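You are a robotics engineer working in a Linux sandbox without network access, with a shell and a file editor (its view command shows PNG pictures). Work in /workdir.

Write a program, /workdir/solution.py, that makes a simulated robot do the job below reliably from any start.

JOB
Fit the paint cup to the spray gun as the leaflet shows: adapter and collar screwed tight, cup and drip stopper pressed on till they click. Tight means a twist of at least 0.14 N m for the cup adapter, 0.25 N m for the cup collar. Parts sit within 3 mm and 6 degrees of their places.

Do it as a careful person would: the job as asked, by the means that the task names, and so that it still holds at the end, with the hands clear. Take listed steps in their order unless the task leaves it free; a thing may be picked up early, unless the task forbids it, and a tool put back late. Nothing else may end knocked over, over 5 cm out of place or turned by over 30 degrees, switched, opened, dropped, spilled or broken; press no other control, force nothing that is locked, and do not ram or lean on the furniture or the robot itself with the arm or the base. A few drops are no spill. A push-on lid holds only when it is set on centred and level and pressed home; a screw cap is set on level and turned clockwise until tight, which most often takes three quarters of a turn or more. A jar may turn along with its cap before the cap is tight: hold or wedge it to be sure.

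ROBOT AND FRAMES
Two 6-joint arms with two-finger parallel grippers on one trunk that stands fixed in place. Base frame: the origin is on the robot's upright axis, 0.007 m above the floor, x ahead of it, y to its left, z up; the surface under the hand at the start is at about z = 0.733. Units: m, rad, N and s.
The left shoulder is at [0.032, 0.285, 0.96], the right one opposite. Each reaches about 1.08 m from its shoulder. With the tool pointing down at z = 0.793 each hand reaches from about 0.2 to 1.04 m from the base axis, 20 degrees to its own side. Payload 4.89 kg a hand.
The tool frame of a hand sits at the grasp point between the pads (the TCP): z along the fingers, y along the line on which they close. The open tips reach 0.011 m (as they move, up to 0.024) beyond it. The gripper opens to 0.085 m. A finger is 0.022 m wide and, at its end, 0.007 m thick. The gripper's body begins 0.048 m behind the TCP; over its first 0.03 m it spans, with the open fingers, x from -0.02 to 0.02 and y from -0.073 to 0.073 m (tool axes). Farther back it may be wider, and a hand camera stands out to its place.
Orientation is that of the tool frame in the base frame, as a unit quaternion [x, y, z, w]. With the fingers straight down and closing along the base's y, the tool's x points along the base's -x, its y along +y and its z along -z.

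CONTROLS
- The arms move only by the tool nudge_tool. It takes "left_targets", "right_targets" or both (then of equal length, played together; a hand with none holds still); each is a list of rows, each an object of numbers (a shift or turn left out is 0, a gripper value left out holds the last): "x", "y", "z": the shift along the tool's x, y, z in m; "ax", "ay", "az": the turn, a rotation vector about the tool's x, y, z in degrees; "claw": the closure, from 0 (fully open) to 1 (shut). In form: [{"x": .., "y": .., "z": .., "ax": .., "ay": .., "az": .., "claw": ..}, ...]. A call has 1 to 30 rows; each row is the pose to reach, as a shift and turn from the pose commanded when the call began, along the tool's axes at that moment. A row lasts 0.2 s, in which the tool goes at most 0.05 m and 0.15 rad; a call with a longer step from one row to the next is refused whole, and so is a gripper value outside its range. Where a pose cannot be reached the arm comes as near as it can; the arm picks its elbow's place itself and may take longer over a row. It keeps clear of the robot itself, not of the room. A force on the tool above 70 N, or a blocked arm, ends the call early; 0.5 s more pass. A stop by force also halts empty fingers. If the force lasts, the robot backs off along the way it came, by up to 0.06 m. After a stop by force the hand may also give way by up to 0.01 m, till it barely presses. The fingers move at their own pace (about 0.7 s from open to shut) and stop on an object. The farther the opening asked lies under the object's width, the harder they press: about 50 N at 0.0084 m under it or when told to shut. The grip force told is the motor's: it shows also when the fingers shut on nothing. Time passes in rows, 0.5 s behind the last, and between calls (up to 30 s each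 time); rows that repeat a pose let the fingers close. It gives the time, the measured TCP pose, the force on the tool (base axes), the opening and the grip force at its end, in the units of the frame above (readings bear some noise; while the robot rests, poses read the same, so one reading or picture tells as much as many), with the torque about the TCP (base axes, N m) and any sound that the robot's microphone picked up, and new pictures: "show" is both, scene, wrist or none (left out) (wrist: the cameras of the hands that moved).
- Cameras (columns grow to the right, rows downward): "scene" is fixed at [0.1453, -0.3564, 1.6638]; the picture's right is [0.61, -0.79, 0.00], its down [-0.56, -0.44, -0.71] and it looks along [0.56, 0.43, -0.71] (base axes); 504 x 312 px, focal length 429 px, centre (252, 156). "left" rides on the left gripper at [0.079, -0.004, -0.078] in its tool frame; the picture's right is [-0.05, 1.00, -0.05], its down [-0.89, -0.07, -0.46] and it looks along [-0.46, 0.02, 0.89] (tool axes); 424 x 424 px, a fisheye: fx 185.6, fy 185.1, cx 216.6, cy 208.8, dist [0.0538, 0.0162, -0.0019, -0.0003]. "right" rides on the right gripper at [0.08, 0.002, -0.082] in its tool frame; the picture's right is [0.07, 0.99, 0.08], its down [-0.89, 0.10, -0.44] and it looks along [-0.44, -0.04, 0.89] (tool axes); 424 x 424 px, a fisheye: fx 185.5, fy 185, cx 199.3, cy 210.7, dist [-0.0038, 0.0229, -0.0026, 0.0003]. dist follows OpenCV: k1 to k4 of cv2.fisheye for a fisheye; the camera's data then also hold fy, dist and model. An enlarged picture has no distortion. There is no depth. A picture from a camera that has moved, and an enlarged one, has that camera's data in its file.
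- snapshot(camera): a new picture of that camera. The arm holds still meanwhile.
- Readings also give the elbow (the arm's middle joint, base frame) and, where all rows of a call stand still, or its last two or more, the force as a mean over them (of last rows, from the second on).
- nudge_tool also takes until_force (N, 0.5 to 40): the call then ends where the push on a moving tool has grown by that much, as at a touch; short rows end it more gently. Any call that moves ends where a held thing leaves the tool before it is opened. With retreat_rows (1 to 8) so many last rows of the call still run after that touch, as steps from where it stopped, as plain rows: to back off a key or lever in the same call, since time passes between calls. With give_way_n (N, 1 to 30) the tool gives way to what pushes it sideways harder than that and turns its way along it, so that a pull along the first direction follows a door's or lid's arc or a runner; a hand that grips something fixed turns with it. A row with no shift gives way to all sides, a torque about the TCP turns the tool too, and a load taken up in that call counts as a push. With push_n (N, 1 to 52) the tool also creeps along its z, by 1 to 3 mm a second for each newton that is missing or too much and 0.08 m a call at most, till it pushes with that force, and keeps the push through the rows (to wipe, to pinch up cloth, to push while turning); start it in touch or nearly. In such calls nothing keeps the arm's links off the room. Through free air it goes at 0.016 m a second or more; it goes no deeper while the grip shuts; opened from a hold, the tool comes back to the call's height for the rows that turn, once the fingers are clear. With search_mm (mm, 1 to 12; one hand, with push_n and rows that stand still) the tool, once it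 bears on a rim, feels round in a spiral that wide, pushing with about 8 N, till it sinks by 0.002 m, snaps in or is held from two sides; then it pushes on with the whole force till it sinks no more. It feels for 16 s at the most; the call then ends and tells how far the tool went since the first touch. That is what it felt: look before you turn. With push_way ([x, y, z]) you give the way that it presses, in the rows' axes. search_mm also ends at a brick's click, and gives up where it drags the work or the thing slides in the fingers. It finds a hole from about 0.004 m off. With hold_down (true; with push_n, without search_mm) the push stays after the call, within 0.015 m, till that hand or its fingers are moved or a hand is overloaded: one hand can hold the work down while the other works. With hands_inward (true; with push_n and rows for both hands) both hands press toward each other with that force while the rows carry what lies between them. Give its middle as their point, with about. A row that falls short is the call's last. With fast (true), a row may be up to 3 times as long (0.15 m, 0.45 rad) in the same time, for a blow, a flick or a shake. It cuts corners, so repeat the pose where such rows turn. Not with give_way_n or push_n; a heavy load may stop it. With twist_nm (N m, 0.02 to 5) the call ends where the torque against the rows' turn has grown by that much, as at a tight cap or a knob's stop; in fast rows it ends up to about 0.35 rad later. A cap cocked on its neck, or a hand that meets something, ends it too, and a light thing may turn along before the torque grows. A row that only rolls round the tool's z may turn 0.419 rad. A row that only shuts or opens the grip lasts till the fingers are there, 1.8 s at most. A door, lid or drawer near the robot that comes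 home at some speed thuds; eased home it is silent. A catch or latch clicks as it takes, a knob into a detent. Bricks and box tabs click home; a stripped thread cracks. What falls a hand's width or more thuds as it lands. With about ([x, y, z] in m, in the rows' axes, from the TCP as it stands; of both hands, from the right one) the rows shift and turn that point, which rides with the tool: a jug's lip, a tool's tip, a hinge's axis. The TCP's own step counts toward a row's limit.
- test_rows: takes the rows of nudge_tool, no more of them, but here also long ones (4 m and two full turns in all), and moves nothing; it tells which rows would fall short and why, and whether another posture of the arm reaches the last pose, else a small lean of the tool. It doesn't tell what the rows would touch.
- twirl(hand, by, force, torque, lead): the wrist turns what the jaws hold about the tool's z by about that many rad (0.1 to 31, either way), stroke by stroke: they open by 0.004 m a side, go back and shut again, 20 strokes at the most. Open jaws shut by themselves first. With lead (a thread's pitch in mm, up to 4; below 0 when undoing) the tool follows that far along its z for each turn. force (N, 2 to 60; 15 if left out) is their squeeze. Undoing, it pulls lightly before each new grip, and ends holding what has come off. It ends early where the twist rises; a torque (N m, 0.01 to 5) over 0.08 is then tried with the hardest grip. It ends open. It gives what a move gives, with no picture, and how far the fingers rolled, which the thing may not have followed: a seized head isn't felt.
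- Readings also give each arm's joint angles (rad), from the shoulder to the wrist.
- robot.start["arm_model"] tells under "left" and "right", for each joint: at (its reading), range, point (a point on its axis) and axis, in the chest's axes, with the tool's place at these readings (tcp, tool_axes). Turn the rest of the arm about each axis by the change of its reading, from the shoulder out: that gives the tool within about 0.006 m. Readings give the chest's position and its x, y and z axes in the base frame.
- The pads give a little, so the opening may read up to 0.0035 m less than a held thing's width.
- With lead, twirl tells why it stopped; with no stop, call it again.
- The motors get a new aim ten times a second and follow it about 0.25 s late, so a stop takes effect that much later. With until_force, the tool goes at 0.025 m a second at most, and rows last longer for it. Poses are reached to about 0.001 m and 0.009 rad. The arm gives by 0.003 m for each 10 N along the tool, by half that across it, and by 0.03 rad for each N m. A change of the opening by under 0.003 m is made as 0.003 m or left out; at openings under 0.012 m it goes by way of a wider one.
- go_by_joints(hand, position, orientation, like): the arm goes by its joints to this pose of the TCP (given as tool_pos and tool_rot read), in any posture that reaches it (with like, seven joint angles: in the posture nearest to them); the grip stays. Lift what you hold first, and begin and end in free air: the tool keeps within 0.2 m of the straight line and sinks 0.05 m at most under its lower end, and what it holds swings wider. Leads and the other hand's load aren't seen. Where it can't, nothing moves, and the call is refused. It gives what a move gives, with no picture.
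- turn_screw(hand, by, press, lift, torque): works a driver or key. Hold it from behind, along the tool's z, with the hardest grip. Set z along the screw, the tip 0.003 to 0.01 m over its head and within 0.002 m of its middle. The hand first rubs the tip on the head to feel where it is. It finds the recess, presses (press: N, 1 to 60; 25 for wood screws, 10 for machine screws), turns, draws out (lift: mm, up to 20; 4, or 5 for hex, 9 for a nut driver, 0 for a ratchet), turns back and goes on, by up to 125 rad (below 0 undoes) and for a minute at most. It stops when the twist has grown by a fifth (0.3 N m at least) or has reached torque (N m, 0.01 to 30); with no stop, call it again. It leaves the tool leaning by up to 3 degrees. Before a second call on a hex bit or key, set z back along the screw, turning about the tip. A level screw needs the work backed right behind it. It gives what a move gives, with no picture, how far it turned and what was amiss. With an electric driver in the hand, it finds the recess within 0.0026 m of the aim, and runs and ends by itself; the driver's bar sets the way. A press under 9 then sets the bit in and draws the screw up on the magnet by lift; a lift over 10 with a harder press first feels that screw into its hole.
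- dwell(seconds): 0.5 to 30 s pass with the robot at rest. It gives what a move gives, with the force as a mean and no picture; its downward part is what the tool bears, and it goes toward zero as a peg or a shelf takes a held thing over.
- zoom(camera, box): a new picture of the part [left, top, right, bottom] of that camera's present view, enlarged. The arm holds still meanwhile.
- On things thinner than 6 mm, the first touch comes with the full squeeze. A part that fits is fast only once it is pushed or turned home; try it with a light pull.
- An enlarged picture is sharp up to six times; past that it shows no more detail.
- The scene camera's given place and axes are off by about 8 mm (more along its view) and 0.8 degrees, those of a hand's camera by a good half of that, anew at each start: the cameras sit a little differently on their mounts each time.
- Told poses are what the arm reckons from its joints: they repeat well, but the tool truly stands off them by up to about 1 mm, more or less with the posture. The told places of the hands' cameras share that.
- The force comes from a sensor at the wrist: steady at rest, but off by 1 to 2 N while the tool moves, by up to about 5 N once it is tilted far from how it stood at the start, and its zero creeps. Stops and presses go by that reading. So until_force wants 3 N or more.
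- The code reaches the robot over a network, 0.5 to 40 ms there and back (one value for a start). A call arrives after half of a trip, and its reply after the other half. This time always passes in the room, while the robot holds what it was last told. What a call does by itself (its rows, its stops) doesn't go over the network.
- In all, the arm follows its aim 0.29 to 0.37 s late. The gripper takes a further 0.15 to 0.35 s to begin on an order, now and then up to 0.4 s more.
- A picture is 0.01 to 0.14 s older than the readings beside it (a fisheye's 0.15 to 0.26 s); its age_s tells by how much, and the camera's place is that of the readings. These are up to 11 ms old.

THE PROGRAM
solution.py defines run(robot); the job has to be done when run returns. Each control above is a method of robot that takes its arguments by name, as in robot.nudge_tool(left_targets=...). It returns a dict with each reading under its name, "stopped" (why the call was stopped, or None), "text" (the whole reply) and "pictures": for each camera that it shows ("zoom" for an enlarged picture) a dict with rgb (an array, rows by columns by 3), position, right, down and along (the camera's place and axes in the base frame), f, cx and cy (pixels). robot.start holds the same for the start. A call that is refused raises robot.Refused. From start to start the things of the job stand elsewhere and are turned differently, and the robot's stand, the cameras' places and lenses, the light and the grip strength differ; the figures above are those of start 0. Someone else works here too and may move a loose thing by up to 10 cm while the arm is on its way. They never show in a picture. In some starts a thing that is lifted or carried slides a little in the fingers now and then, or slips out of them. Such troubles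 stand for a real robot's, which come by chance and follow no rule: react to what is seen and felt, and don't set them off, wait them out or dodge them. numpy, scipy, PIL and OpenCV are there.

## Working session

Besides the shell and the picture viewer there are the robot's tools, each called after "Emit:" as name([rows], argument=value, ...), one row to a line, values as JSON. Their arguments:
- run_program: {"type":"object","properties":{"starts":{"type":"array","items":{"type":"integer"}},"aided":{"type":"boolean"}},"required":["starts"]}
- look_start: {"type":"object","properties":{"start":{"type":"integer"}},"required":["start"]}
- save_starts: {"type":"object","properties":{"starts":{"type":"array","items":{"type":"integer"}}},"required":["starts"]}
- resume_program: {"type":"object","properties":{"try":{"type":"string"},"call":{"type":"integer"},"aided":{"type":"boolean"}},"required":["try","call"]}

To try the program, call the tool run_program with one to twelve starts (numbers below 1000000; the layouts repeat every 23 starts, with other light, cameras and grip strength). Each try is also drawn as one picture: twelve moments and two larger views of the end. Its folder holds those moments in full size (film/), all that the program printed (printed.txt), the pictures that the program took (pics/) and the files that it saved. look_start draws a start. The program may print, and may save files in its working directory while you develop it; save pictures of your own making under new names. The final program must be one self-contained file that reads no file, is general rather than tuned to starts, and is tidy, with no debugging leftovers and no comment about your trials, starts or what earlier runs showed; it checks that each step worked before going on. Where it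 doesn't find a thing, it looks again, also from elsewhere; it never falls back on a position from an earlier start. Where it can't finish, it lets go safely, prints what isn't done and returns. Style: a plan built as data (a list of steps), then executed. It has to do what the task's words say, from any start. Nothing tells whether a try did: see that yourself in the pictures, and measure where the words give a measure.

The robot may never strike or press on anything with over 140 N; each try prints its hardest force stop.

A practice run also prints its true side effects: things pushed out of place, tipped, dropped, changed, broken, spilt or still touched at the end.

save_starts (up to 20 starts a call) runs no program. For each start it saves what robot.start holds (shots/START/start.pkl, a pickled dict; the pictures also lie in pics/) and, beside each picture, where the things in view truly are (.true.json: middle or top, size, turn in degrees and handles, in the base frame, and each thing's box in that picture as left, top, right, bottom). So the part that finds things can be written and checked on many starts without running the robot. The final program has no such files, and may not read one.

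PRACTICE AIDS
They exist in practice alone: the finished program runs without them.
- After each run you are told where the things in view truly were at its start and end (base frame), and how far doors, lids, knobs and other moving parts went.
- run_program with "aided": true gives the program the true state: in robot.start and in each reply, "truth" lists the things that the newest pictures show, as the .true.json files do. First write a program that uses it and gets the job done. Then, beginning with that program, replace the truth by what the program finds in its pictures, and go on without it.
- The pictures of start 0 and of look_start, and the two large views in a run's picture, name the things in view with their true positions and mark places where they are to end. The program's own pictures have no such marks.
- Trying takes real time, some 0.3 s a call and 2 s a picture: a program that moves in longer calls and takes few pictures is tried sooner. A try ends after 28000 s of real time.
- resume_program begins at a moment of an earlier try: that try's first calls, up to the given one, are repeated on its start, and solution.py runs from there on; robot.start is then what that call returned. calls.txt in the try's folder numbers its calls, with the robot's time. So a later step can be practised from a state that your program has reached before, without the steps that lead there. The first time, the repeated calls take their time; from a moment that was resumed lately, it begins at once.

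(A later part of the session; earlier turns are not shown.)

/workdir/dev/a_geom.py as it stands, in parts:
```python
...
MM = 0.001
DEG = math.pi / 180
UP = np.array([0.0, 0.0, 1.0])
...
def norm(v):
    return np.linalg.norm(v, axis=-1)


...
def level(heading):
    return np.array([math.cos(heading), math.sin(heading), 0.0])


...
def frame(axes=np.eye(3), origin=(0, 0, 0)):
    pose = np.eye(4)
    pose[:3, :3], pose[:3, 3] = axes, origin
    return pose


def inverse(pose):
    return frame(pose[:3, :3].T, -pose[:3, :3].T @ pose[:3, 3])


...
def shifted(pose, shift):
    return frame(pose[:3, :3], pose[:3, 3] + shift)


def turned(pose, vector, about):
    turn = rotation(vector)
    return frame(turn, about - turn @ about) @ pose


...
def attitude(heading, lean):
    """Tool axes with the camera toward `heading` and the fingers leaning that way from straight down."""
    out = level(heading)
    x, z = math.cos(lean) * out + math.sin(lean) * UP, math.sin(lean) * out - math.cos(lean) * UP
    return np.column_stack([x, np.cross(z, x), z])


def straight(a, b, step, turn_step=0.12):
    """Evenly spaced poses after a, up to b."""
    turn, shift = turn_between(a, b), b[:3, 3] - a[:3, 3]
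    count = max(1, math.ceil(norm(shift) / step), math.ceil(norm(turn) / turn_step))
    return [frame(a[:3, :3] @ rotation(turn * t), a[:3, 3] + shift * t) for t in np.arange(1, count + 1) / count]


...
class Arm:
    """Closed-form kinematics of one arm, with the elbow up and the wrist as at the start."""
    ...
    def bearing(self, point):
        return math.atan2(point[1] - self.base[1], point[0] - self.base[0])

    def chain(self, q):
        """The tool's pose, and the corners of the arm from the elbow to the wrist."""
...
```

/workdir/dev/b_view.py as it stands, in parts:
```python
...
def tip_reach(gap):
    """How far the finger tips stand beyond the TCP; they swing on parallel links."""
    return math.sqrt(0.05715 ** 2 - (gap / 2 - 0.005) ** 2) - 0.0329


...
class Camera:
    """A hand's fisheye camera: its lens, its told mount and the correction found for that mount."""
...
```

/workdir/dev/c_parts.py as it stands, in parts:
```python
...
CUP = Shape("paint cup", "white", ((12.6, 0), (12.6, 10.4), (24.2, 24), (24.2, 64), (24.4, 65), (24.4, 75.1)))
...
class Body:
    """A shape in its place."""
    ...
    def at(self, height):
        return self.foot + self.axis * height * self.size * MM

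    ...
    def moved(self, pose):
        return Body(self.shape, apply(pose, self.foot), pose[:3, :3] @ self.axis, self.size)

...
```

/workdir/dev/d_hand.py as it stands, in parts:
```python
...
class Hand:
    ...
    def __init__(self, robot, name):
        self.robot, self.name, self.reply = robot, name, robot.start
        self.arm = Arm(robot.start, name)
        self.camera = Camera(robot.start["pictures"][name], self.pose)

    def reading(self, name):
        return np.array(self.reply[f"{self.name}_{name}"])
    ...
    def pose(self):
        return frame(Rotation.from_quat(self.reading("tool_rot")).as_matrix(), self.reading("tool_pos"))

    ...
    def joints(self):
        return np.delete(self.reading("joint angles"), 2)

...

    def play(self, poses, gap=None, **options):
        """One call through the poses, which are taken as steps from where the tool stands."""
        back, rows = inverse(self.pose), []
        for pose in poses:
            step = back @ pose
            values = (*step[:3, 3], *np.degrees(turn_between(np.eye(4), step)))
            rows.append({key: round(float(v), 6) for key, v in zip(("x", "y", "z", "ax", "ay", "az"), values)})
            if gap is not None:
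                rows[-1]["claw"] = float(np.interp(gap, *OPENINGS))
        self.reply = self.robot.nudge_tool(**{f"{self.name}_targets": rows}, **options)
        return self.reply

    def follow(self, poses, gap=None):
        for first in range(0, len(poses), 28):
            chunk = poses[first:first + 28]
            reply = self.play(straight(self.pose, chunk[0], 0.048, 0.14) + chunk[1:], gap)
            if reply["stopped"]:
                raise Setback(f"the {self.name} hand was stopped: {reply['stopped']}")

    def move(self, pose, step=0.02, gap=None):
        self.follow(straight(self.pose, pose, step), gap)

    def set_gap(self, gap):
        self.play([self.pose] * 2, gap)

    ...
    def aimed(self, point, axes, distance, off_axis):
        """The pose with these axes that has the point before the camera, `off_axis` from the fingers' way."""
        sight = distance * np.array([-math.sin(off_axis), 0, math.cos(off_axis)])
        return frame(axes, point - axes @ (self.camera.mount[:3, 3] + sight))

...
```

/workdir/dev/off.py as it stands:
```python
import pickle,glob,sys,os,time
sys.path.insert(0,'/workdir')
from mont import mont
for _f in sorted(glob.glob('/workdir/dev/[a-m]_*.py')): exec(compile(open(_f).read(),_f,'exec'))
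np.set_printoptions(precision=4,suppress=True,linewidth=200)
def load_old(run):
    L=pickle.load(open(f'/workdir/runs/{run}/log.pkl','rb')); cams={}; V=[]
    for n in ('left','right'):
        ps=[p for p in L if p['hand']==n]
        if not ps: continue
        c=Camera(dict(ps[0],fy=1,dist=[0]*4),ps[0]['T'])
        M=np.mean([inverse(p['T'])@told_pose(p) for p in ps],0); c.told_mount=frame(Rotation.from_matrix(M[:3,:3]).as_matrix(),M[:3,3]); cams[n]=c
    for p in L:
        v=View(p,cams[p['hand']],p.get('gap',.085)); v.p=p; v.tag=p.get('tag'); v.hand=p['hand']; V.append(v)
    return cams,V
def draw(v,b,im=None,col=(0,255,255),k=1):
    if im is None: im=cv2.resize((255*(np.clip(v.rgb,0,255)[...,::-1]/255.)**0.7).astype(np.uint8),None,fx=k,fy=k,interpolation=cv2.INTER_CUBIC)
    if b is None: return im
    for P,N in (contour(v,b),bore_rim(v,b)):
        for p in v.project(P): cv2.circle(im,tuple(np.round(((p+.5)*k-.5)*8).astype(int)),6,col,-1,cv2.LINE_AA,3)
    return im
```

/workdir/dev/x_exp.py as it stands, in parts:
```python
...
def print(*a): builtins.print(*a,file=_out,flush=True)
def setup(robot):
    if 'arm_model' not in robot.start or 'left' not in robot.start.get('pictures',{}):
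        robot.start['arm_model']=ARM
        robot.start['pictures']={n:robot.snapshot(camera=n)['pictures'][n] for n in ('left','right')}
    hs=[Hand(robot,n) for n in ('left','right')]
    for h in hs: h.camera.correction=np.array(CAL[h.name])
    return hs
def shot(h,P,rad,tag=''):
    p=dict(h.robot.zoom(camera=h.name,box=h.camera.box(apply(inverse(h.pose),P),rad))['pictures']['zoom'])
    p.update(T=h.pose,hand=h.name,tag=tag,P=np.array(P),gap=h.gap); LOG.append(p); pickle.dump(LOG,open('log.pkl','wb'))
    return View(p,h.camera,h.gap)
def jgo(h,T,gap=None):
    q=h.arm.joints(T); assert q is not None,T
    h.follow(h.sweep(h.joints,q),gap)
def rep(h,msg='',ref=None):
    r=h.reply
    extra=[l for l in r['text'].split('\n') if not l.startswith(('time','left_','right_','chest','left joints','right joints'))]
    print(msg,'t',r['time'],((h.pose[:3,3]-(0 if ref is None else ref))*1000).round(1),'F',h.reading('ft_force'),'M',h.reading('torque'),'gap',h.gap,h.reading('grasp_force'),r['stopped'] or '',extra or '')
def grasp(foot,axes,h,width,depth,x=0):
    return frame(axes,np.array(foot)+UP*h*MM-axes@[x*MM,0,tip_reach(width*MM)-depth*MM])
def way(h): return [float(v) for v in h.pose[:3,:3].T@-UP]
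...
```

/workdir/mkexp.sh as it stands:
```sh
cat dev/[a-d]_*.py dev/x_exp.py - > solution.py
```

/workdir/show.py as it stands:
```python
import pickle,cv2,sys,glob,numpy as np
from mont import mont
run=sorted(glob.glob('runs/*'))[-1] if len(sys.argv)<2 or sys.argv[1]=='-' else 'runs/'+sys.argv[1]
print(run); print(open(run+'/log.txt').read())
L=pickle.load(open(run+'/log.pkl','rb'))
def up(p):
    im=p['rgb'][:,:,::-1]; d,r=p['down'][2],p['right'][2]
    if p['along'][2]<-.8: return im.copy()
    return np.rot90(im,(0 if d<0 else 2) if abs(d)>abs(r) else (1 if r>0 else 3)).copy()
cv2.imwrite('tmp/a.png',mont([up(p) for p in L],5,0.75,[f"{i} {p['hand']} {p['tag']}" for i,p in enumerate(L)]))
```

```bash
cd /workdir && sed -n '/^def run/,$p' solution.py; cat runs/011_start0/log.txt; tail -20 runs/011_start0/calls.txt; cat mont.py
```

```text
def run(robot):
    L,R=setup(robot)
    R.set_gap(.04); R.move(shifted(R.pose,[-.02,0,.0])@frame(origin=[0,0,-.05]) if 0 else R.pose@frame(origin=[0,0,-.05]))
    shot(L,IN+UP*.005,.02,'adapter')
    ax=level(-1.6*DEG); cup=Body(CUP,np.array([.7188,-.1663,Z+.0243])-ax*.0375,ax,1)
    A=attitude(-1.6*DEG,-15*DEG); G=frame(A,cup.at(48)-A@[0,0,tip_reach(.048)-.012])
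    jgo(R,shifted(R.pose,[-.08,-.05,.08]))
    jgo(R,shifted(G,UP*.2),0.075); R.move(shifted(G,UP*.06)); R.move(G,.01); rep(R,'at',G[:3,3])
    R.set_gap(0.04); rep(R,'grip',G[:3,3]); shot(R,cup.middle,.05,'held')
    held=cup.moved(inverse(R.pose))
    R.move(shifted(G,UP*.2)); rep(R,'lift',G[:3,3])
    A=attitude(10*DEG,75*DEG); seat=IN+UP*.0028; P=frame(A,seat-A@held.foot); ref=P[:3,3]; print(A@held.axis)
    jgo(R,shifted(P,[-.05,0,.06])); shot(R,held.moved(R.pose).middle,.05,'held'); R.move(shifted(P,UP*.06)); R.move(shifted(P,UP*.022),.01); R.move(shifted(P,UP*.02)); rep(R,'hover',ref)
    shot(L,IN+UP*.04,.05,'hover'); shot(L,IN+UP*.02,.02,'hover')
    R.play(straight(R.pose,shifted(P,-UP*.004),.001),until_force=5); rep(R,'down',ref)
    shot(L,IN+UP*.01,.02,'down')
    for f in (10,15,20,25,30,35,40):
        R.play([R.pose]*5,push_n=f,push_way=way(R)); rep(R,'push %d'%f,ref); print(held.moved(R.pose).axis)
        if 'click' in R.reply['text']: break
    print({k:v for k,v in R.reply.items() if k not in ('truth','text') and k[:4] not in ('left','righ')})
    shot(L,IN+UP*.01,.02,'pushed')
    R.move(shifted(R.pose,UP*.0003*f)); rep(R,'unload',ref)
    for k in range(8):
        R.play([turned(R.pose,-UP*2*DEG,IN)]*4); rep(R,'twist',ref)
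    R.set_gap(.075); R.move(R.pose@frame(origin=[0,0,-.07])); shot(L,IN+UP*.04,.05,'end'); shot(R,IN+UP*.04,.05,'end')
at t 341.5 [-0.5 -0.2  0.3] F [-0.4 -1.7 -1. ] M [ 0.22 -0.02 -0.03] gap 0.0756 0.2  
grip t 343.8 [-0.3 -0.4  0.4] F [-0.6 -1.7 -0.8] M [ 0.23 -0.02 -0.05] gap 0.0479 38.9  
lift t 346.4 [ -0.3   0.2 200. ] F [-1.2 -1.1 -1.1] M [ 0.12 -0.13 -0.01] gap 0.0479 39.1  
[-0.0044 -0.0042  1.    ]
186 322.1 s nudge_tool
187 323.6 s nudge_tool
188 324.4 s nudge_tool
189 326.0 s nudge_tool
190 327.5 s nudge_tool
191 328.9 s nudge_tool
192 330.4 s nudge_tool
193 331.8 s nudge_tool
194 331.8 s snapshot
195 331.8 s snapshot
196 333.3 s nudge_tool
197 334.5 s nudge_tool
198 334.5 s zoom
199 336.0 s nudge_tool
200 337.6 s nudge_tool
201 339.6 s nudge_tool
202 341.5 s nudge_tool
203 343.8 s nudge_tool
204 343.8 s zoom
205 346.4 s nudge_tool
import sys, cv2, numpy as np
def mont(ims, cols, scale=1.0, labels=None):
    ims=[cv2.resize(i,None,fx=scale,fy=scale,interpolation=cv2.INTER_CUBIC if scale>1 else cv2.INTER_AREA) for i in ims]
    h=max(i.shape[0] for i in ims); w=max(i.shape[1] for i in ims)
    rows=(len(ims)+cols-1)//cols
    M=np.zeros((rows*h,cols*w,3),np.uint8)
    for k,i in enumerate(ims):
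        if i.ndim==2: i=cv2.cvtColor(i,cv2.COLOR_GRAY2BGR)
        r,c=divmod(k,cols); M[r*h:r*h+i.shape[0],c*w:c*w+i.shape[1]]=i
        if labels: cv2.putText(M,str(labels[k]),(c*w+3,r*h+12),0,0.42,(0,255,255),1,cv2.LINE_AA)
    return M
if __name__=="__main__":
    out,cols,scale=sys.argv[1],int(sys.argv[2]),float(sys.argv[3])
    fs=sys.argv[4:]
    cv2.imwrite(out,mont([cv2.imread(f) for f in fs],cols,scale,[f.replace('runs/','').replace('pics/','').replace('.png','') for f in fs]))
```

View /workdir/start0/pics/000_scene.png

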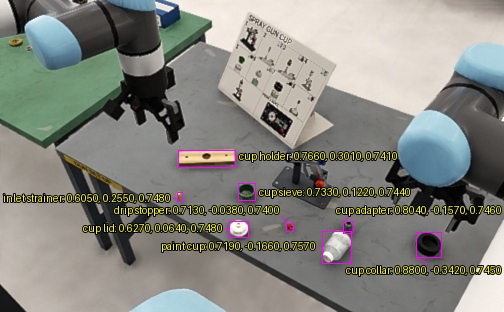

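```bash
cd /workdir && python3 - <<'EOF'
s=open('dev/d_hand.py').read()
s=s.replace('''        self.camera = Camera(robot.start["pictures"][name], self.pose)
''','''        self.camera = Camera(robot.start["pictures"][name], self.pose)
        self.aim = self.pose  # the pose last commanded, from which the rows of a call count
''')
s=s.replace('''back, rows = inverse(self.pose), []''','''back, rows = inverse(self.aim), []''')
s=s.replace('''**options)
        return self.reply''','''**options)
        self.aim = self.pose if self.reply["stopped"] or "push_n" in options else poses[-1]
        return self.reply''')
s=s.replace('straight(self.pose, chunk[0]','straight(self.aim, chunk[0]').replace('straight(self.pose, pose, step)','straight(self.aim, pose, step)').replace('[self.pose] * 2','[self.aim] * 2')
open('dev/d_hand.py','w').write(s)
EOF
sh mkexp.sh <<'EOF'
def run(robot):
    L,R=setup(robot)
    ax=level(-1.6*DEG); cup=Body(CUP,np.array([.7188,-.1663,Z+.0243])-ax*.0375,ax,1)
    A=attitude(-1.6*DEG,-15*DEG); G=frame(A,cup.at(48)-A@[0,0,tip_reach(.048)-.012])
    held=cup.moved(inverse(G))
    A=attitude(-10*DEG,75*DEG); seat=IN+UP*.0028; P=frame(A,seat-A@held.foot); ref=P[:3,3]; print(A@held.axis)
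    jgo(R,shifted(P,[-.05,0,.06])); shot(R,held.moved(R.pose).middle,.05,'held'); R.move(shifted(P,UP*.06)); R.move(shifted(P,UP*.022),.01); R.move(shifted(P,UP*.02)); rep(R,'hover',ref)
    shot(L,IN+UP*.04,.05,'hover'); shot(L,IN+UP*.02,.02,'hover')
    R.play(straight(R.aim,shifted(P,-UP*.004),.001),until_force=5); rep(R,'down',ref)
    shot(L,IN+UP*.01,.02,'down')
    for f in (10,15,20,25,30,35,40):
        R.play([R.aim]*5,push_n=f,push_way=way(R)); rep(R,'push %d'%f,ref); print(held.moved(R.pose).axis)
        if 'click' in R.reply['text']: break
    print({k:v for k,v in R.reply.items() if k not in ('truth','text') and k[:4] not in ('left','righ')})
    shot(L,IN+UP*.01,.02,'pushed')
    R.move(shifted(R.aim,UP*.0003*f)); rep(R,'unload',ref)
    for k in range(8):
        R.play([turned(R.aim,-UP*2*DEG,IN)]*4); rep(R,'twist',ref)
    R.set_gap(.075); R.move(R.aim@frame(origin=[0,0,-.07])); shot(L,IN+UP*.04,.05,'end'); shot(R,IN+UP*.04,.05,'end')
EOF
```

```text
(no output)
```

Emit:
resume_program(try="011_start0", call=205, aided=true)

```text
start 0: the program ran to its end; ended at 375 s after 32 calls; force stops 0; side effects: none; picture: runs/012_start0/film.png
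truly, at the start (base frame, m): inlet strainer middle [0.605, 0.255, 0.748], turned -6.0 degrees; cup sieve middle [0.733, 0.122, 0.744], turned -141.0 degrees; cup lid middle [0.627, 0.064, 0.748], turned 128.0 degrees; cup adapter middle [0.804, -0.157, 0.746], turned 171.0 degrees; paint cup middle [0.719, -0.166, 0.757], turned -2.0 degrees; cup collar middle [0.88, -0.342, 0.745], turned -22.0 degrees; drip stopper middle [0.713, -0.038, 0.74], turned -125.0 degrees; cup holder middle [0.766, 0.301, 0.741], turned -49.0 degrees
truly, at the end (base frame, m): inlet strainer middle [0.852, 0.037, 0.867], turned -7.0 degrees; cup sieve middle [0.733, 0.122, 0.744], turned -141.0 degrees; cup lid middle [0.627, 0.064, 0.748], turned 128.0 degrees; cup adapter middle [0.853, 0.037, 0.865], turned -38.0 degrees; paint cup middle [0.858, -0.258, 0.757], turned 6.0 degrees; cup collar middle [0.88, -0.342, 0.745], turned -22.0 degrees; drip stopper middle [0.713, -0.038, 0.74], turned -125.0 degrees; cup holder middle [0.766, 0.301, 0.741], turned -49.0 degrees
```

```bash
cd /workdir && python3 show.py
```

```text
runs/012_start0
[0. 0. 1.]
hover t 352.0 [-10.  -18.8  43.4] F [-0.1 -0.4 -2.9] M [ 0.01 -0.37  0.03] gap 0.0479 39.5  
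down t 353.5 [-10.  -18.9  43.4] F [-0.3 -0.3 -2.7] M [ 0.   -0.36  0.03] gap 0.0479 39.4  ['right hand out of reach, approached as far as the arm can: row 4 (row 4: the arm would meet the other arm; short by 0.004 m and 0.0 rad)']
push 10 t 354.3 [-10.  -18.8  43.5] F [-0.4 -0.3 -2.7] M [ 0.   -0.38  0.02] gap 0.0479 39.0  ["right hand out of reach, approached as far as the arm can: row 1 (row 1: the arm would meet the robot's body; short by 0.0 m and 0.0 rad)"]
[0.2329 0.0896 0.9684]
push 15 t 355.2 [-10.  -18.9  43.5] F [-0.2 -0.5 -2.8] M [ 0.01 -0.37  0.05] gap 0.0479 38.9  ["right hand out of reach, approached as far as the arm can: row 1 (row 1: the arm would meet the robot's body; short by 0.0 m and 0.0 rad)"]
[0.2329 0.0896 0.9684]
push 20 t 356.0 [-10.  -18.8  43.4] F [-0.5 -0.4 -2.8] M [ 0.   -0.39  0.04] gap 0.0479 39.5  ["right hand out of reach, approached as far as the arm can: row 1 (row 1: the arm would meet the robot's body; short by 0.0 m and 0.0 rad)"]
[0.2329 0.0896 0.9684]
push 25 t 356.9 [-10.  -18.9  43.4] F [-0.3 -0.4 -2.7] M [ 0.01 -0.36  0.03] gap 0.0479 39.7  ["right hand out of reach, approached as far as the arm can: row 1 (row 1: the arm would meet the robot's body; short by 0.0 m and 0.0 rad)"]
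[0.2329 0.0896 0.9684]
push 30 t 357.7 [-10.  -18.8  43.4] F [-0.5 -0.3 -2.8] M [ 0.   -0.39  0.03] gap 0.0479 39.3  ["right hand out of reach, approached as far as the arm can: row 1 (row 1: the arm would meet the robot's body; short by 0.0 m and 0.0 rad)"]
[0.2329 0.0896 0.9684]
push 35 t 358.5 [-10.  -18.8  43.5] F [-0.3 -0.5 -2.7] M [ 0.01 -0.36  0.04] gap 0.0479 39.2  ["right hand out of reach, approached as far as the arm can: row 1 (row 1: the arm would meet the robot's body; short by 0.0 m and 0.0 rad)"]
[0.2329 0.0896 0.9684]
push 40 t 359.4 [-10.  -18.8  43.5] F [-0.3 -0.5 -2.5] M [ 0.01 -0.33  0.05] gap 0.0479 39.4  ["right hand out of reach, approached as far as the arm can: row 1 (row 1: the arm would meet the robot's body; short by 0.0 m and 0.0 rad)"]
[0.2329 0.0896 0.9684]
{'stopped': None, 'time': 359.4, 'chest position': [0.0, 0.0001, 0.9599], 'chest axes': [[1.0, 0.0, 0.0], [0.0, 1.0, 0.0], [0.0, 0.0, 1.0]], 'pictures': {}}
unload t 360.2 [ -9.9 -18.7  55.6] F [-0.6  0.1 -3.9] M [-0.07 -0.53 -0.04] gap 0.0479 39.2  
twist t 361.7 [-10.4 -17.7  55.3] F [-0.4 -0.6 -3.1] M [-0.02 -0.41  0.08] gap 0.0479 39.1  
twist t 363.1 [-10.4 -17.7  55.3] F [-0.3 -0.4 -2.9] M [-0.02 -0.38  0.06] gap 0.0479 39.4  
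twist t 364.5 [-10.4 -17.7  55.3] F [-0.3 -0.7 -3.1] M [-0.01 -0.41  0.09] gap 0.0479 39.5  
twist t 366.0 [-10.4 -17.7  55.3] F [-0.3 -0.7 -3.1] M [ 0.   -0.4   0.09] gap 0.0479 39.6  
twist t 367.4 [-10.4 -17.7  55.3] F [ 0.1 -0.5 -3. ] M [-0.02 -0.37  0.06] gap 0.0479 39.7  
twist t 368.9 [-10.4 -17.7  55.3] F [-0.3 -0.7 -2.9] M [-0.01 -0.39  0.08] gap 0.0479 39.5  
twist t 370.3 [-10.4 -17.7  55.3] F [-0.2 -0.6 -2.9] M [-0.01 -0.38  0.07] gap 0.0479 39.4  
twist t 371.7 [-10.4 -17.7  55.3] F [-0.4 -0.8 -2.9] M [ 0.   -0.39  0.1 ] gap 0.0479 39.4  
```

View /workdir/tmp/a.png

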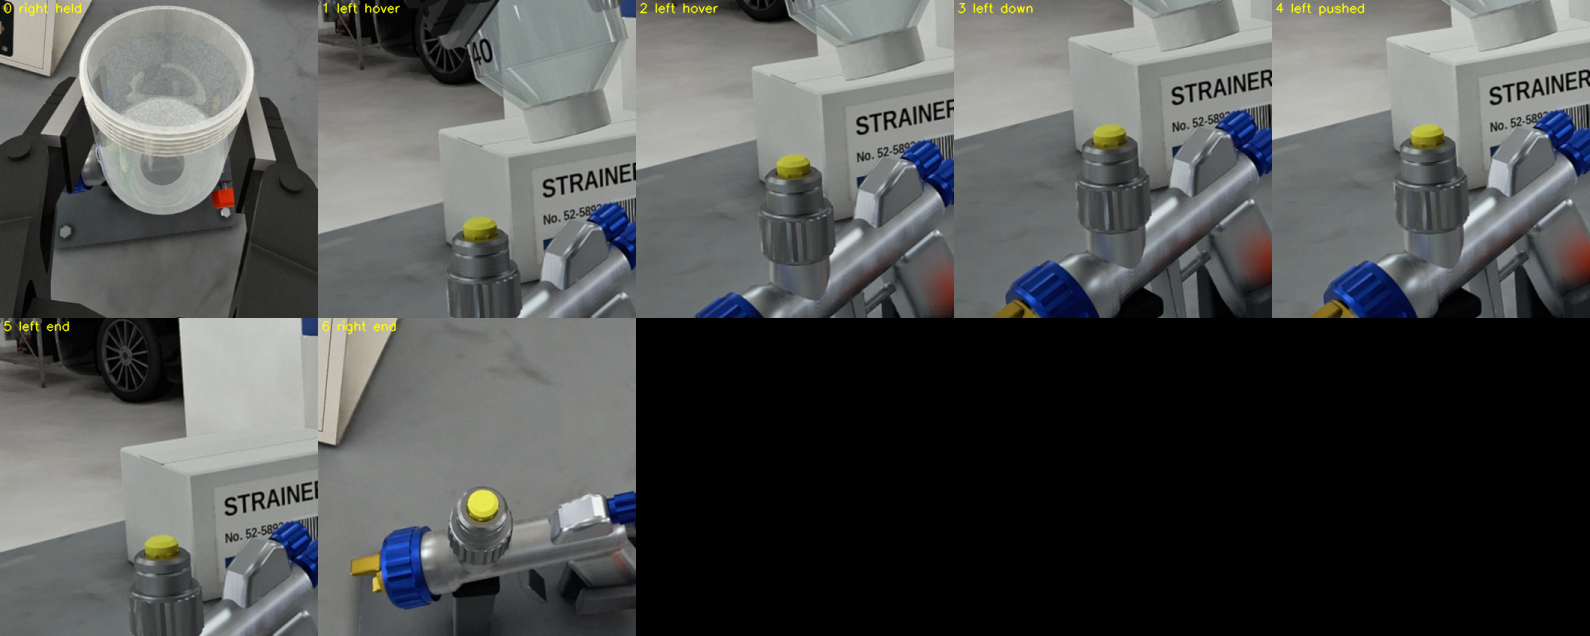

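View /workdir/runs/012_start0/film.png

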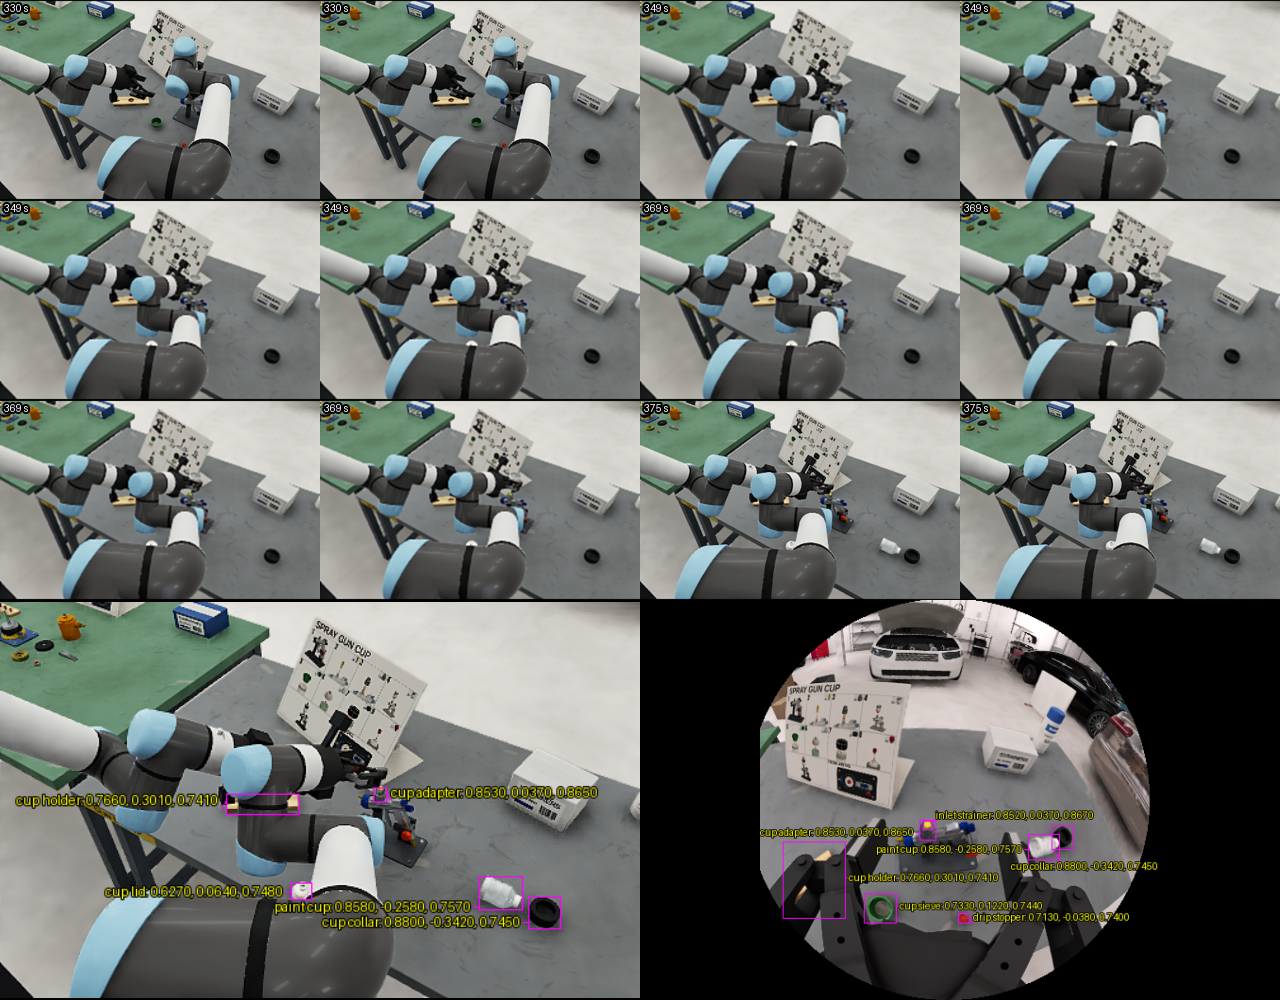

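```bash
cd /workdir && cat > tmp/t.py <<'EOF'
exec(open('dev/off.py').read())
st=pickle.load(open('shots/0/start.pkl','rb'))
L=pickle.load(open('runs/012_start0/log.pkl','rb'))
for p in L:
    a=Arm(st,p['hand']); q=a.joints(p['T']); print(p['hand'],p['tag'],p['T'][:3,3],q, None if q is None else a.chain(q)[1].ravel())
EOF
python3 tmp/t.py
```

```text
right held [0.8338 0.0194 0.9606] [ 0.5207  0.9436  1.2209  3.1371  2.1769 -2.904 ] [ 0.3585 -0.2487  1.2093  0.6404 -0.087   0.99    0.5738  0.0292  0.99    0.6226  0.0572  1.0726]
left hover [0.6885 0.129  0.9901] [ 0.1243  0.4033  2.048   3.3756  1.2471 -0.2291] [0.2255 0.3994 1.3507 0.4732 0.3685 1.0485 0.4566 0.2355 1.0485 0.5163 0.2281 1.1283]
left hover [0.6885 0.129  0.9901] [ 0.1243  0.4033  2.048   3.3756  1.2471 -0.2291] [0.2255 0.3994 1.3507 0.4732 0.3685 1.0485 0.4566 0.2355 1.0485 0.5163 0.2281 1.1283]
left down [0.6885 0.129  0.9901] [ 0.1243  0.4033  2.048   3.3756  1.2471 -0.2291] [0.2255 0.3994 1.3507 0.4732 0.3685 1.0485 0.4566 0.2355 1.0485 0.5163 0.2281 1.1283]
left pushed [0.6885 0.129  0.9901] [ 0.1243  0.4033  2.048   3.3756  1.2471 -0.2291] [0.2255 0.3994 1.3507 0.4732 0.3685 1.0485 0.4566 0.2355 1.0485 0.5163 0.2281 1.1283]
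left end [0.6885 0.129  0.9901] [ 0.1243  0.4033  2.048   3.3756  1.2471 -0.2291] [0.2255 0.3994 1.3507 0.4732 0.3685 1.0485 0.4566 0.2355 1.0485 0.5163 0.2281 1.1283]
right end [0.7725 0.0328 1.0047] [ 0.5896  0.8101  1.3475  3.0892  2.2599 -2.8317] [ 0.3159 -0.2487  1.2529  0.5872 -0.0672  1.0359  0.5127  0.0442  1.0359  0.5623  0.0773  1.1161]
```

```bash
cd /workdir && sed -n '/^def run/,$p' solution.py | sed 's/    held=cup.moved(inverse(G))/    held=cup.moved(inverse(G)); jgo(L,L.aimed(IN+UP*.04,attitude(-60*DEG,60*DEG),.36,0))/' > tmp/r.py && sh mkexp.sh < tmp/r.py
```

```text
(no output)
```

Emit:
resume_program(try="011_start0", call=205, aided=true)

```text
start 0: the program ran to its end; ended at 392 s after 33 calls; force stops 0; side effects: none; picture: runs/013_start0/film.png
truly, at the start (base frame, m): inlet strainer middle [0.605, 0.255, 0.748], turned -6.0 degrees; cup sieve middle [0.733, 0.122, 0.744], turned -141.0 degrees; cup lid middle [0.627, 0.064, 0.748], turned 128.0 degrees; cup adapter middle [0.804, -0.157, 0.746], turned 171.0 degrees; paint cup middle [0.719, -0.166, 0.757], turned -2.0 degrees; cup collar middle [0.88, -0.342, 0.745], turned -22.0 degrees; drip stopper middle [0.713, -0.038, 0.74], turned -125.0 degrees; cup holder middle [0.766, 0.301, 0.741], turned -49.0 degrees
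truly, at the end (base frame, m): inlet strainer middle [0.852, 0.037, 0.867], turned -5.0 degrees; cup sieve middle [0.733, 0.122, 0.744], turned -141.0 degrees; cup lid middle [0.627, 0.064, 0.748], turned 128.0 degrees; cup adapter middle [0.853, 0.037, 0.865], turned -39.0 degrees; paint cup middle [0.853, 0.037, 0.905], turned 154.0 degrees; cup collar middle [0.88, -0.342, 0.745], turned -22.0 degrees; drip stopper middle [0.713, -0.038, 0.74], turned -125.0 degrees; cup holder middle [0.766, 0.301, 0.741], turned -49.0 degrees; leaflet middle [1.096, 0.294, 0.859], turned -104.0 degrees
```

```bash
cd /workdir && python3 show.py
```

```text
runs/013_start0
[0. 0. 1.]
hover t 359.0 [-0.7  0.4 19.9] F [-0.1 -0.1 -2.8] M [-0.03 -0.38  0.02] gap 0.0479 39.1  
down t 364.6 [-0.6  0.2  0.8] F [ 0.5  0.  -2.2] M [-0.05 -0.49  0.02] gap 0.0479 39.3 stopped in row 25 (right hand): the force on the tool changed by as much as was asked; the commanded pose now lies on the row's line, as far along as the tool got ["stopped in row 25 (right hand): the force on the tool changed by as much as was asked; the commanded pose now lies on the row's line, as far along as the tool got"]
push 10 t 366.2 [-0.9  0.3  0.6] F [ 0.  -0.9 10. ] M [-0.16 -0.44  0.01] gap 0.0479 39.2  
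[-0.0042 -0.0015  1.    ]
push 15 t 367.9 [-1.5  0.1  0.3] F [ 0.7 -0.4 15. ] M [-0.12 -0.56  0.02] gap 0.0479 38.9  
[-0.0118 -0.0049  0.9999]
push 20 t 369.5 [-1.5  0.2  0.1] F [-0.2 -1.6 19.9] M [-0.14 -0.61 -0.01] gap 0.0479 39.5  
[-0.0145 -0.0047  0.9999]
push 25 t 371.1 [-1.1 -0.1 -0.9] F [ 2.7  0.2 25.9] M [-0.21 -0.49  0.02] gap 0.0479 39.0  ['heard: snap']
[-0.0173 -0.0044  0.9998]
push 30 t 372.8 [-1.2 -0.1 -1.1] F [ 3.1  0.7 29.1] M [-0.22 -0.61 -0.01] gap 0.0479 39.7  
[-0.0204 -0.007   0.9998]
push 35 t 374.4 [-1.3 -0.2 -5.4] F [ 3.2  0.7 30.9] M [-0.27 -0.84  0.04] gap 0.0479 39.2  
[-0.0274 -0.0052  0.9996]
push 40 t 376.1 [ -1.9  -0.  -10. ] F [ 3.7  1.2 38.9] M [-0.32 -0.78 -0.04] gap 0.0479 39.3  
[-0.0318 -0.0048  0.9995]
{'stopped': None, 'time': 376.1, 'chest position': [-0.0009, 0.0, 0.9599], 'chest axes': [[1.0, 0.0, 0.0011], [0.0, 1.0, 0.0], [-0.0011, 0.0, 1.0]], 'pictures': {}}
unload t 376.9 [-1.4  0.1 -9.9] F [ 2.4  0.9 16.6] M [-0.19 -0.94 -0.03] gap 0.0479 40.0  
twist t 378.4 [-1.4  0.5 -9.9] F [ 1.9 -0.1 16.8] M [-0.17 -0.73  0.13] gap 0.0479 39.3  
twist t 379.8 [ -1.2   0.8 -10. ] F [ 2.1 -0.7 16.9] M [-0.2  -0.78  0.07] gap 0.0479 39.8  
twist t 381.2 [ -1.1   1.1 -10. ] F [ 2.1 -0.7 16.9] M [-0.21 -0.79  0.17] gap 0.0479 39.3  
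twist t 382.7 [ -1.    1.4 -10.2] F [ 2.2 -0.1 15.8] M [-0.22 -0.83  0.18] gap 0.0479 39.3  
twist t 384.1 [ -1.    1.7 -10.2] F [ 2.5  0.3 18. ] M [-0.2  -0.65  0.1 ] gap 0.0479 39.8  
twist t 385.5 [ -0.9   2.2 -10. ] F [ 3.2 -0.6 17.2] M [-0.23 -0.65  0.11] gap 0.0479 39.5  
twist t 387.0 [ -0.7   2.6 -10. ] F [ 2.5 -0.8 18.7] M [-0.2  -0.66  0.16] gap 0.0479 39.7  
twist t 388.4 [ -0.6   2.9 -10.4] F [ 2.7  0.1 17.8] M [-0.23 -0.66  0.08] gap 0.0479 39.5  
```

View /workdir/tmp/a.png

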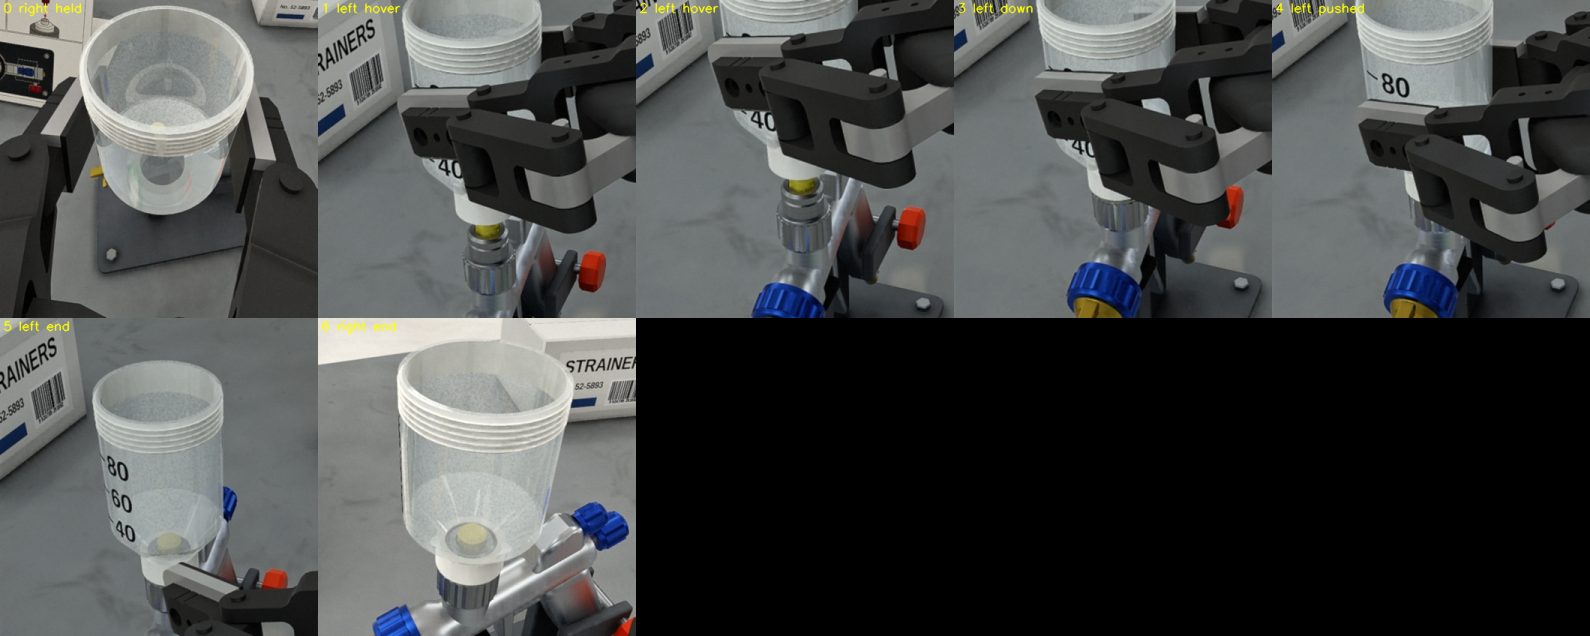

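```bash
cd /workdir && tail -1 runs/013_start0/calls.txt && sed -i "s/,r\['stopped'\] or '',extra or '')/,[e[:90] for e in extra] or '')/" dev/x_exp.py && sh mkexp.sh <<'EOF'
def tr(h,name):
    r=h.robot.snapshot(camera='left')
    for t in r['truth']:
        if name in str(t): print('   ',t)
def run(robot):
    L,R=setup(robot)
    jgo(R,shifted(R.pose,[-.03,-.03,.08]))
    jgo(L,L.aimed(IN+UP*.08,attitude(-50*DEG,70*DEG),.36,0))
    top=IN+UP*(.0035+.0751)
    for name,xy,h,w,d,seat in (('sieve',(.7331,.1211),19,48.6,4.5,top-UP*.0138),('lid',(.6269,.0637),15.5,36.8,4.5,top+UP*.0007),('collar',(.8808,-.3426),13,56.4,8,top+UP*(.0106-.021))):
        foot=np.array([*xy,Z]); A=attitude((50 if name!='lid' else 130)*DEG,5*DEG); G=grasp(foot,A,h,w,d)
        jgo(R,shifted(G,UP*.33),w*MM+.016); R.move(shifted(G,UP*.04),.04); R.move(G,.01); rep(R,name+' at',G[:3,3])
        R.set_gap(w*MM-(.005 if name!='collar' else .012)); rep(R,'grip',G[:3,3])
        R.move(shifted(G,UP*.31),.04); shot(R,foot+UP*.32,.035,'held')
        A=attitude(130*DEG,5*DEG); P=grasp(seat,A,h,w,d); ref=P[:3,3]
        jgo(R,shifted(P,UP*.08)); R.move(shifted(P,UP*.04)); rep(R,'hover',ref); shot(L,top+UP*.015,.045,'hover')
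        R.play(straight(R.aim,shifted(P,-UP*.004),.0016),until_force=5); rep(R,'down',ref)
        shot(L,top+UP*.005,.035,'down')
        for f in (6,12):
            R.play([R.aim]*5,push_n=f,push_way=way(R)); rep(R,'push %d'%f,ref)
        R.move(shifted(R.aim,UP*.0004*f)); R.aim=R.pose; rep(R,'unload',ref)
        if name=='collar': break
        R.set_gap(w*MM+.012); R.move(shifted(R.aim,UP*.1)); shot(L,top+UP*.005,.035,'end'); shot(R,top+UP*.005,.035,'end'); tr(R,name)
    tr(R,'collar'); tr(R,'paint cup')
    for k in range(10):
        R.play([turned(R.aim,-UP*4*DEG*i,IN) for i in range(1,24)],push_n=5,push_way=way(R),twist_nm=.2); rep(R,'stroke',ref)
        print('  turn',np.degrees(math.atan2(R.pose[1,0],R.pose[0,0])))
        stopped=R.reply['stopped']
        R.move(shifted(R.aim,UP*.0015)); R.aim=R.pose
        tr(R,'collar'); tr(R,'paint cup')
        if stopped: break
        R.set_gap(.07); R.move(shifted(P,UP*(R.pose[2,3]-P[2,3]))); R.set_gap(.044); rep(R,'regrip',ref)
    shot(L,top+UP*.005,.035,'screwed')
EOF
```

```text
238 391.7 s zoom
```

Emit:
resume_program(try="013_start0", call=238, aided=true)

```text
start 0: the program crashed; ended at 394 s after 4 calls; force stops 0; side effects: none; picture: runs/014_start0/film.png
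truly, at the start (base frame, m): inlet strainer middle [0.605, 0.255, 0.748], turned -6.0 degrees; cup sieve middle [0.733, 0.122, 0.744], turned -141.0 degrees; cup lid middle [0.627, 0.064, 0.748], turned 128.0 degrees; cup adapter middle [0.804, -0.157, 0.746], turned 171.0 degrees; paint cup middle [0.719, -0.166, 0.757], turned -2.0 degrees; cup collar middle [0.88, -0.342, 0.745], turned -22.0 degrees; drip stopper middle [0.713, -0.038, 0.74], turned -125.0 degrees; cup holder middle [0.766, 0.301, 0.741], turned -49.0 degrees
truly, at the end (base frame, m): inlet strainer middle [0.852, 0.037, 0.867], turned -5.0 degrees; cup sieve middle [0.733, 0.122, 0.744], turned -141.0 degrees; cup lid middle [0.627, 0.064, 0.748], turned 128.0 degrees; cup adapter middle [0.853, 0.037, 0.865], turned -39.0 degrees; paint cup middle [0.853, 0.037, 0.905], turned 154.0 degrees; cup collar middle [0.88, -0.342, 0.745], turned -22.0 degrees; drip stopper middle [0.713, -0.038, 0.74], turned -125.0 degrees; cup holder middle [0.766, 0.301, 0.741], turned -49.0 degrees
Traceback (most recent call last):
  File "solution.py", line 712, in run
    jgo(R,shifted(G,UP*.33),w*MM+.016); R.move(shifted(G,UP*.04),.04); R.move(G,.01); rep(R,name+' at',G[:3,3])
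    ~~~^^^^^^^^^^^^^^^^^^^^^^^^^^^^^^^
  File "solution.py", line 689, in jgo
    q=h.arm.joints(T); assert q is not None,T
                              ^^^^^^^^^^^^^
AssertionError: [[ 0.6403  0.766   0.056   0.7322]
 [ 0.7631 -0.6428  0.0668  0.12  ]
 [ 0.0872  0.     -0.9962  1.0983]
 [ 0.      0.      0.      1.    ]]
```

```bash
cd /workdir && python3 show.py | cut -c1-220
```

```text
runs/014_start0
Traceback (most recent call last):
  File "/workdir/show.py", line 5, in <module>
    L=pickle.load(open(run+'/log.pkl','rb'))
                  ~~~~^^^^^^^^^^^^^^^^^^^^^
FileNotFoundError: [Errno 2] No such file or directory: 'runs/014_start0/log.pkl'
```

View /workdir/tmp/a.png

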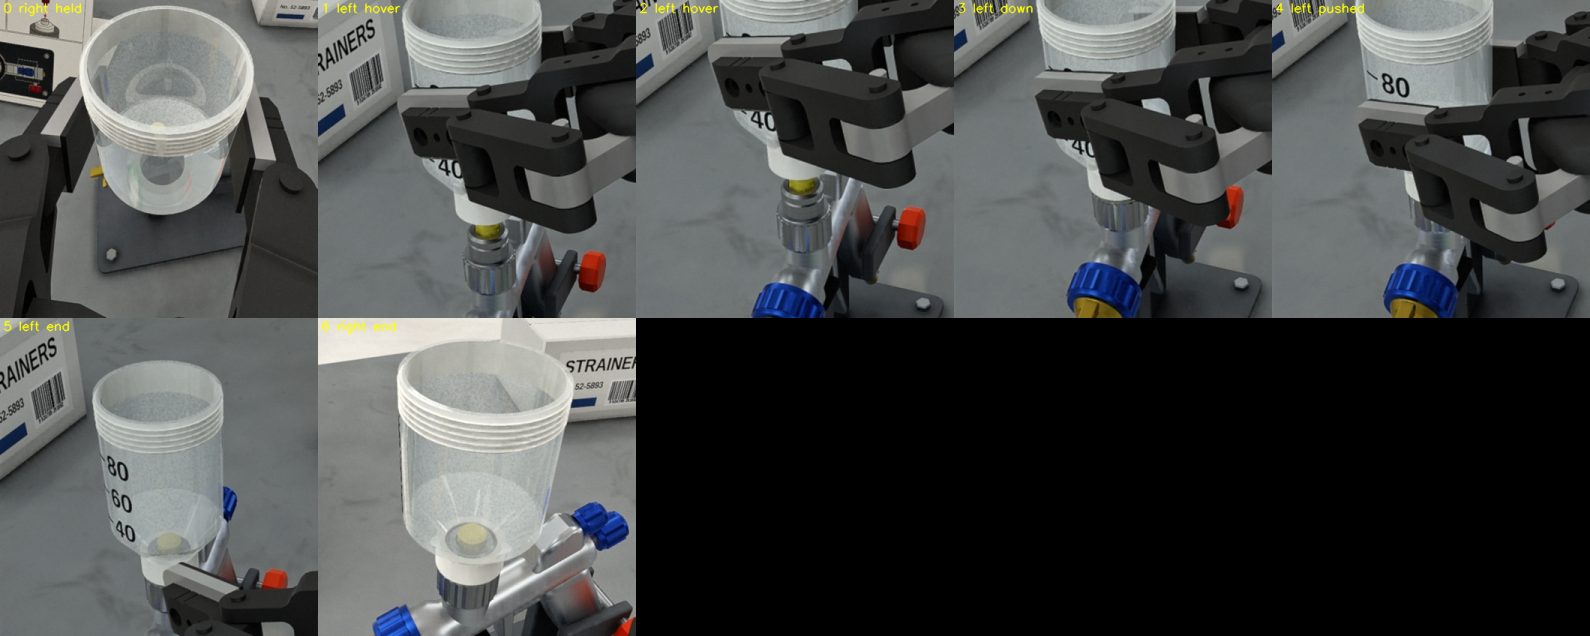

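```bash
cd /workdir && cat > tmp/t.py <<'EOF'
exec(open('dev/off.py').read())
st=pickle.load(open('shots/0/start.pkl','rb'))
for n in ('left','right'):
  a=Arm(st,n); P=np.array([.8524,.0368,.96]); print(n,a.bearing(P)/DEG,norm((P-a.base)[:2]))
  for lean in (-60,-45,-30,-15,0,10,20,30,45,60):
    s=''
    for h in range(-180,180,5):
        A=attitude(h*DEG,lean*DEG); T=frame(A,P-A[:,2]*.012)
        s+='#' if a.joints(T) is not None and a.joints(shifted(T,UP*.05)) is not None else '+' if a.joints(T) is not None else '.'
    print('%4d'%lean,s)
EOF
python3 tmp/t.py
```

```text
left -25.813998668044388 0.8802367011207838
 -60 #############.....................................+#####################
 -45 #############+....................................+#####################
 -30 ############++....................................+#####################
 -15 ###########+++...................................+++####################
   0 ++++++++++++++++++++++++++++++++...+++++++++++++++++++++++++++++++++++++
  10 .............++++###############..############++++......................
  20 .............++#################..##############++......................
  30 ..............+#################...#############++......................
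  45 ..............+################....##############+......................
  60 ..............+################....##############.......................
right 29.95701209243707 0.9145887873793336
 -60 ######################........................................##########
 -45 ######################........................................+#########
 -30 ####################++.........................................+########
 -15 ################+++...............................................+++###
   0 ........................................................................
  10 ................................+++++++...##++++++++....................
  20 ............................++#########...############++................
  30 ...........................+###########...##############++..............
  45 ..........................+############...################..............
  60 ..........................#############....###############..............
```

```bash
cd /workdir && sed -n '/^def tr/,$p' solution.py | sed "s/attitude((50 if name!='lid' else 130)\*DEG,5\*DEG)/attitude((215 if name!='collar' else 190)*DEG,-20*DEG)/; s/attitude(130\*DEG,5\*DEG)/attitude(245*DEG,-20*DEG)/; s/UP\*.33/UP*.29/; s/UP\*.31/UP*.27/; s/foot+UP\*.32/foot+UP*.28/; s/shifted(P,UP\*.08)/shifted(P,UP*.06)/; s/shifted(R.aim,UP\*.1))/R.aim@frame(origin=[0,0,-.06]))/" > tmp/r.py && sh mkexp.sh < tmp/r.py
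```

```text
(no output)
```

Emit:
resume_program(try="013_start0", call=238, aided=true)

```text
start 0: the program ran to its end; ended at 607 s after 129 calls; force stops 0; side effects: cup collar is still touched; picture: runs/015_start0/film.png
truly, at the start (base frame, m): inlet strainer middle [0.605, 0.255, 0.748], turned -6.0 degrees; cup sieve middle [0.733, 0.122, 0.744], turned -141.0 degrees; cup lid middle [0.627, 0.064, 0.748], turned 128.0 degrees; cup adapter middle [0.804, -0.157, 0.746], turned 171.0 degrees; paint cup middle [0.719, -0.166, 0.757], turned -2.0 degrees; cup collar middle [0.88, -0.342, 0.745], turned -22.0 degrees; drip stopper middle [0.713, -0.038, 0.74], turned -125.0 degrees; cup holder middle [0.766, 0.301, 0.741], turned -49.0 degrees
truly, at the end (base frame, m): inlet strainer middle [0.852, 0.037, 0.867], turned -5.0 degrees; cup sieve middle [0.776, 0.182, 0.744], turned -138.0 degrees; cup lid middle [0.852, 0.037, 0.95], turned 156.0 degrees; cup adapter middle [0.853, 0.037, 0.865], turned -40.0 degrees; paint cup middle [0.853, 0.037, 0.905], turned 154.0 degrees; cup collar middle [0.853, 0.037, 0.946], turned -171.0 degrees; drip stopper middle [0.713, -0.038, 0.74], turned -125.0 degrees; cup holder middle [0.766, 0.301, 0.741], turned -49.0 degrees; leaflet middle [1.096, 0.294, 0.859], turned -104.0 degrees; supply box middle [1.183, -0.225, 0.78], turned -95.0 degrees
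```

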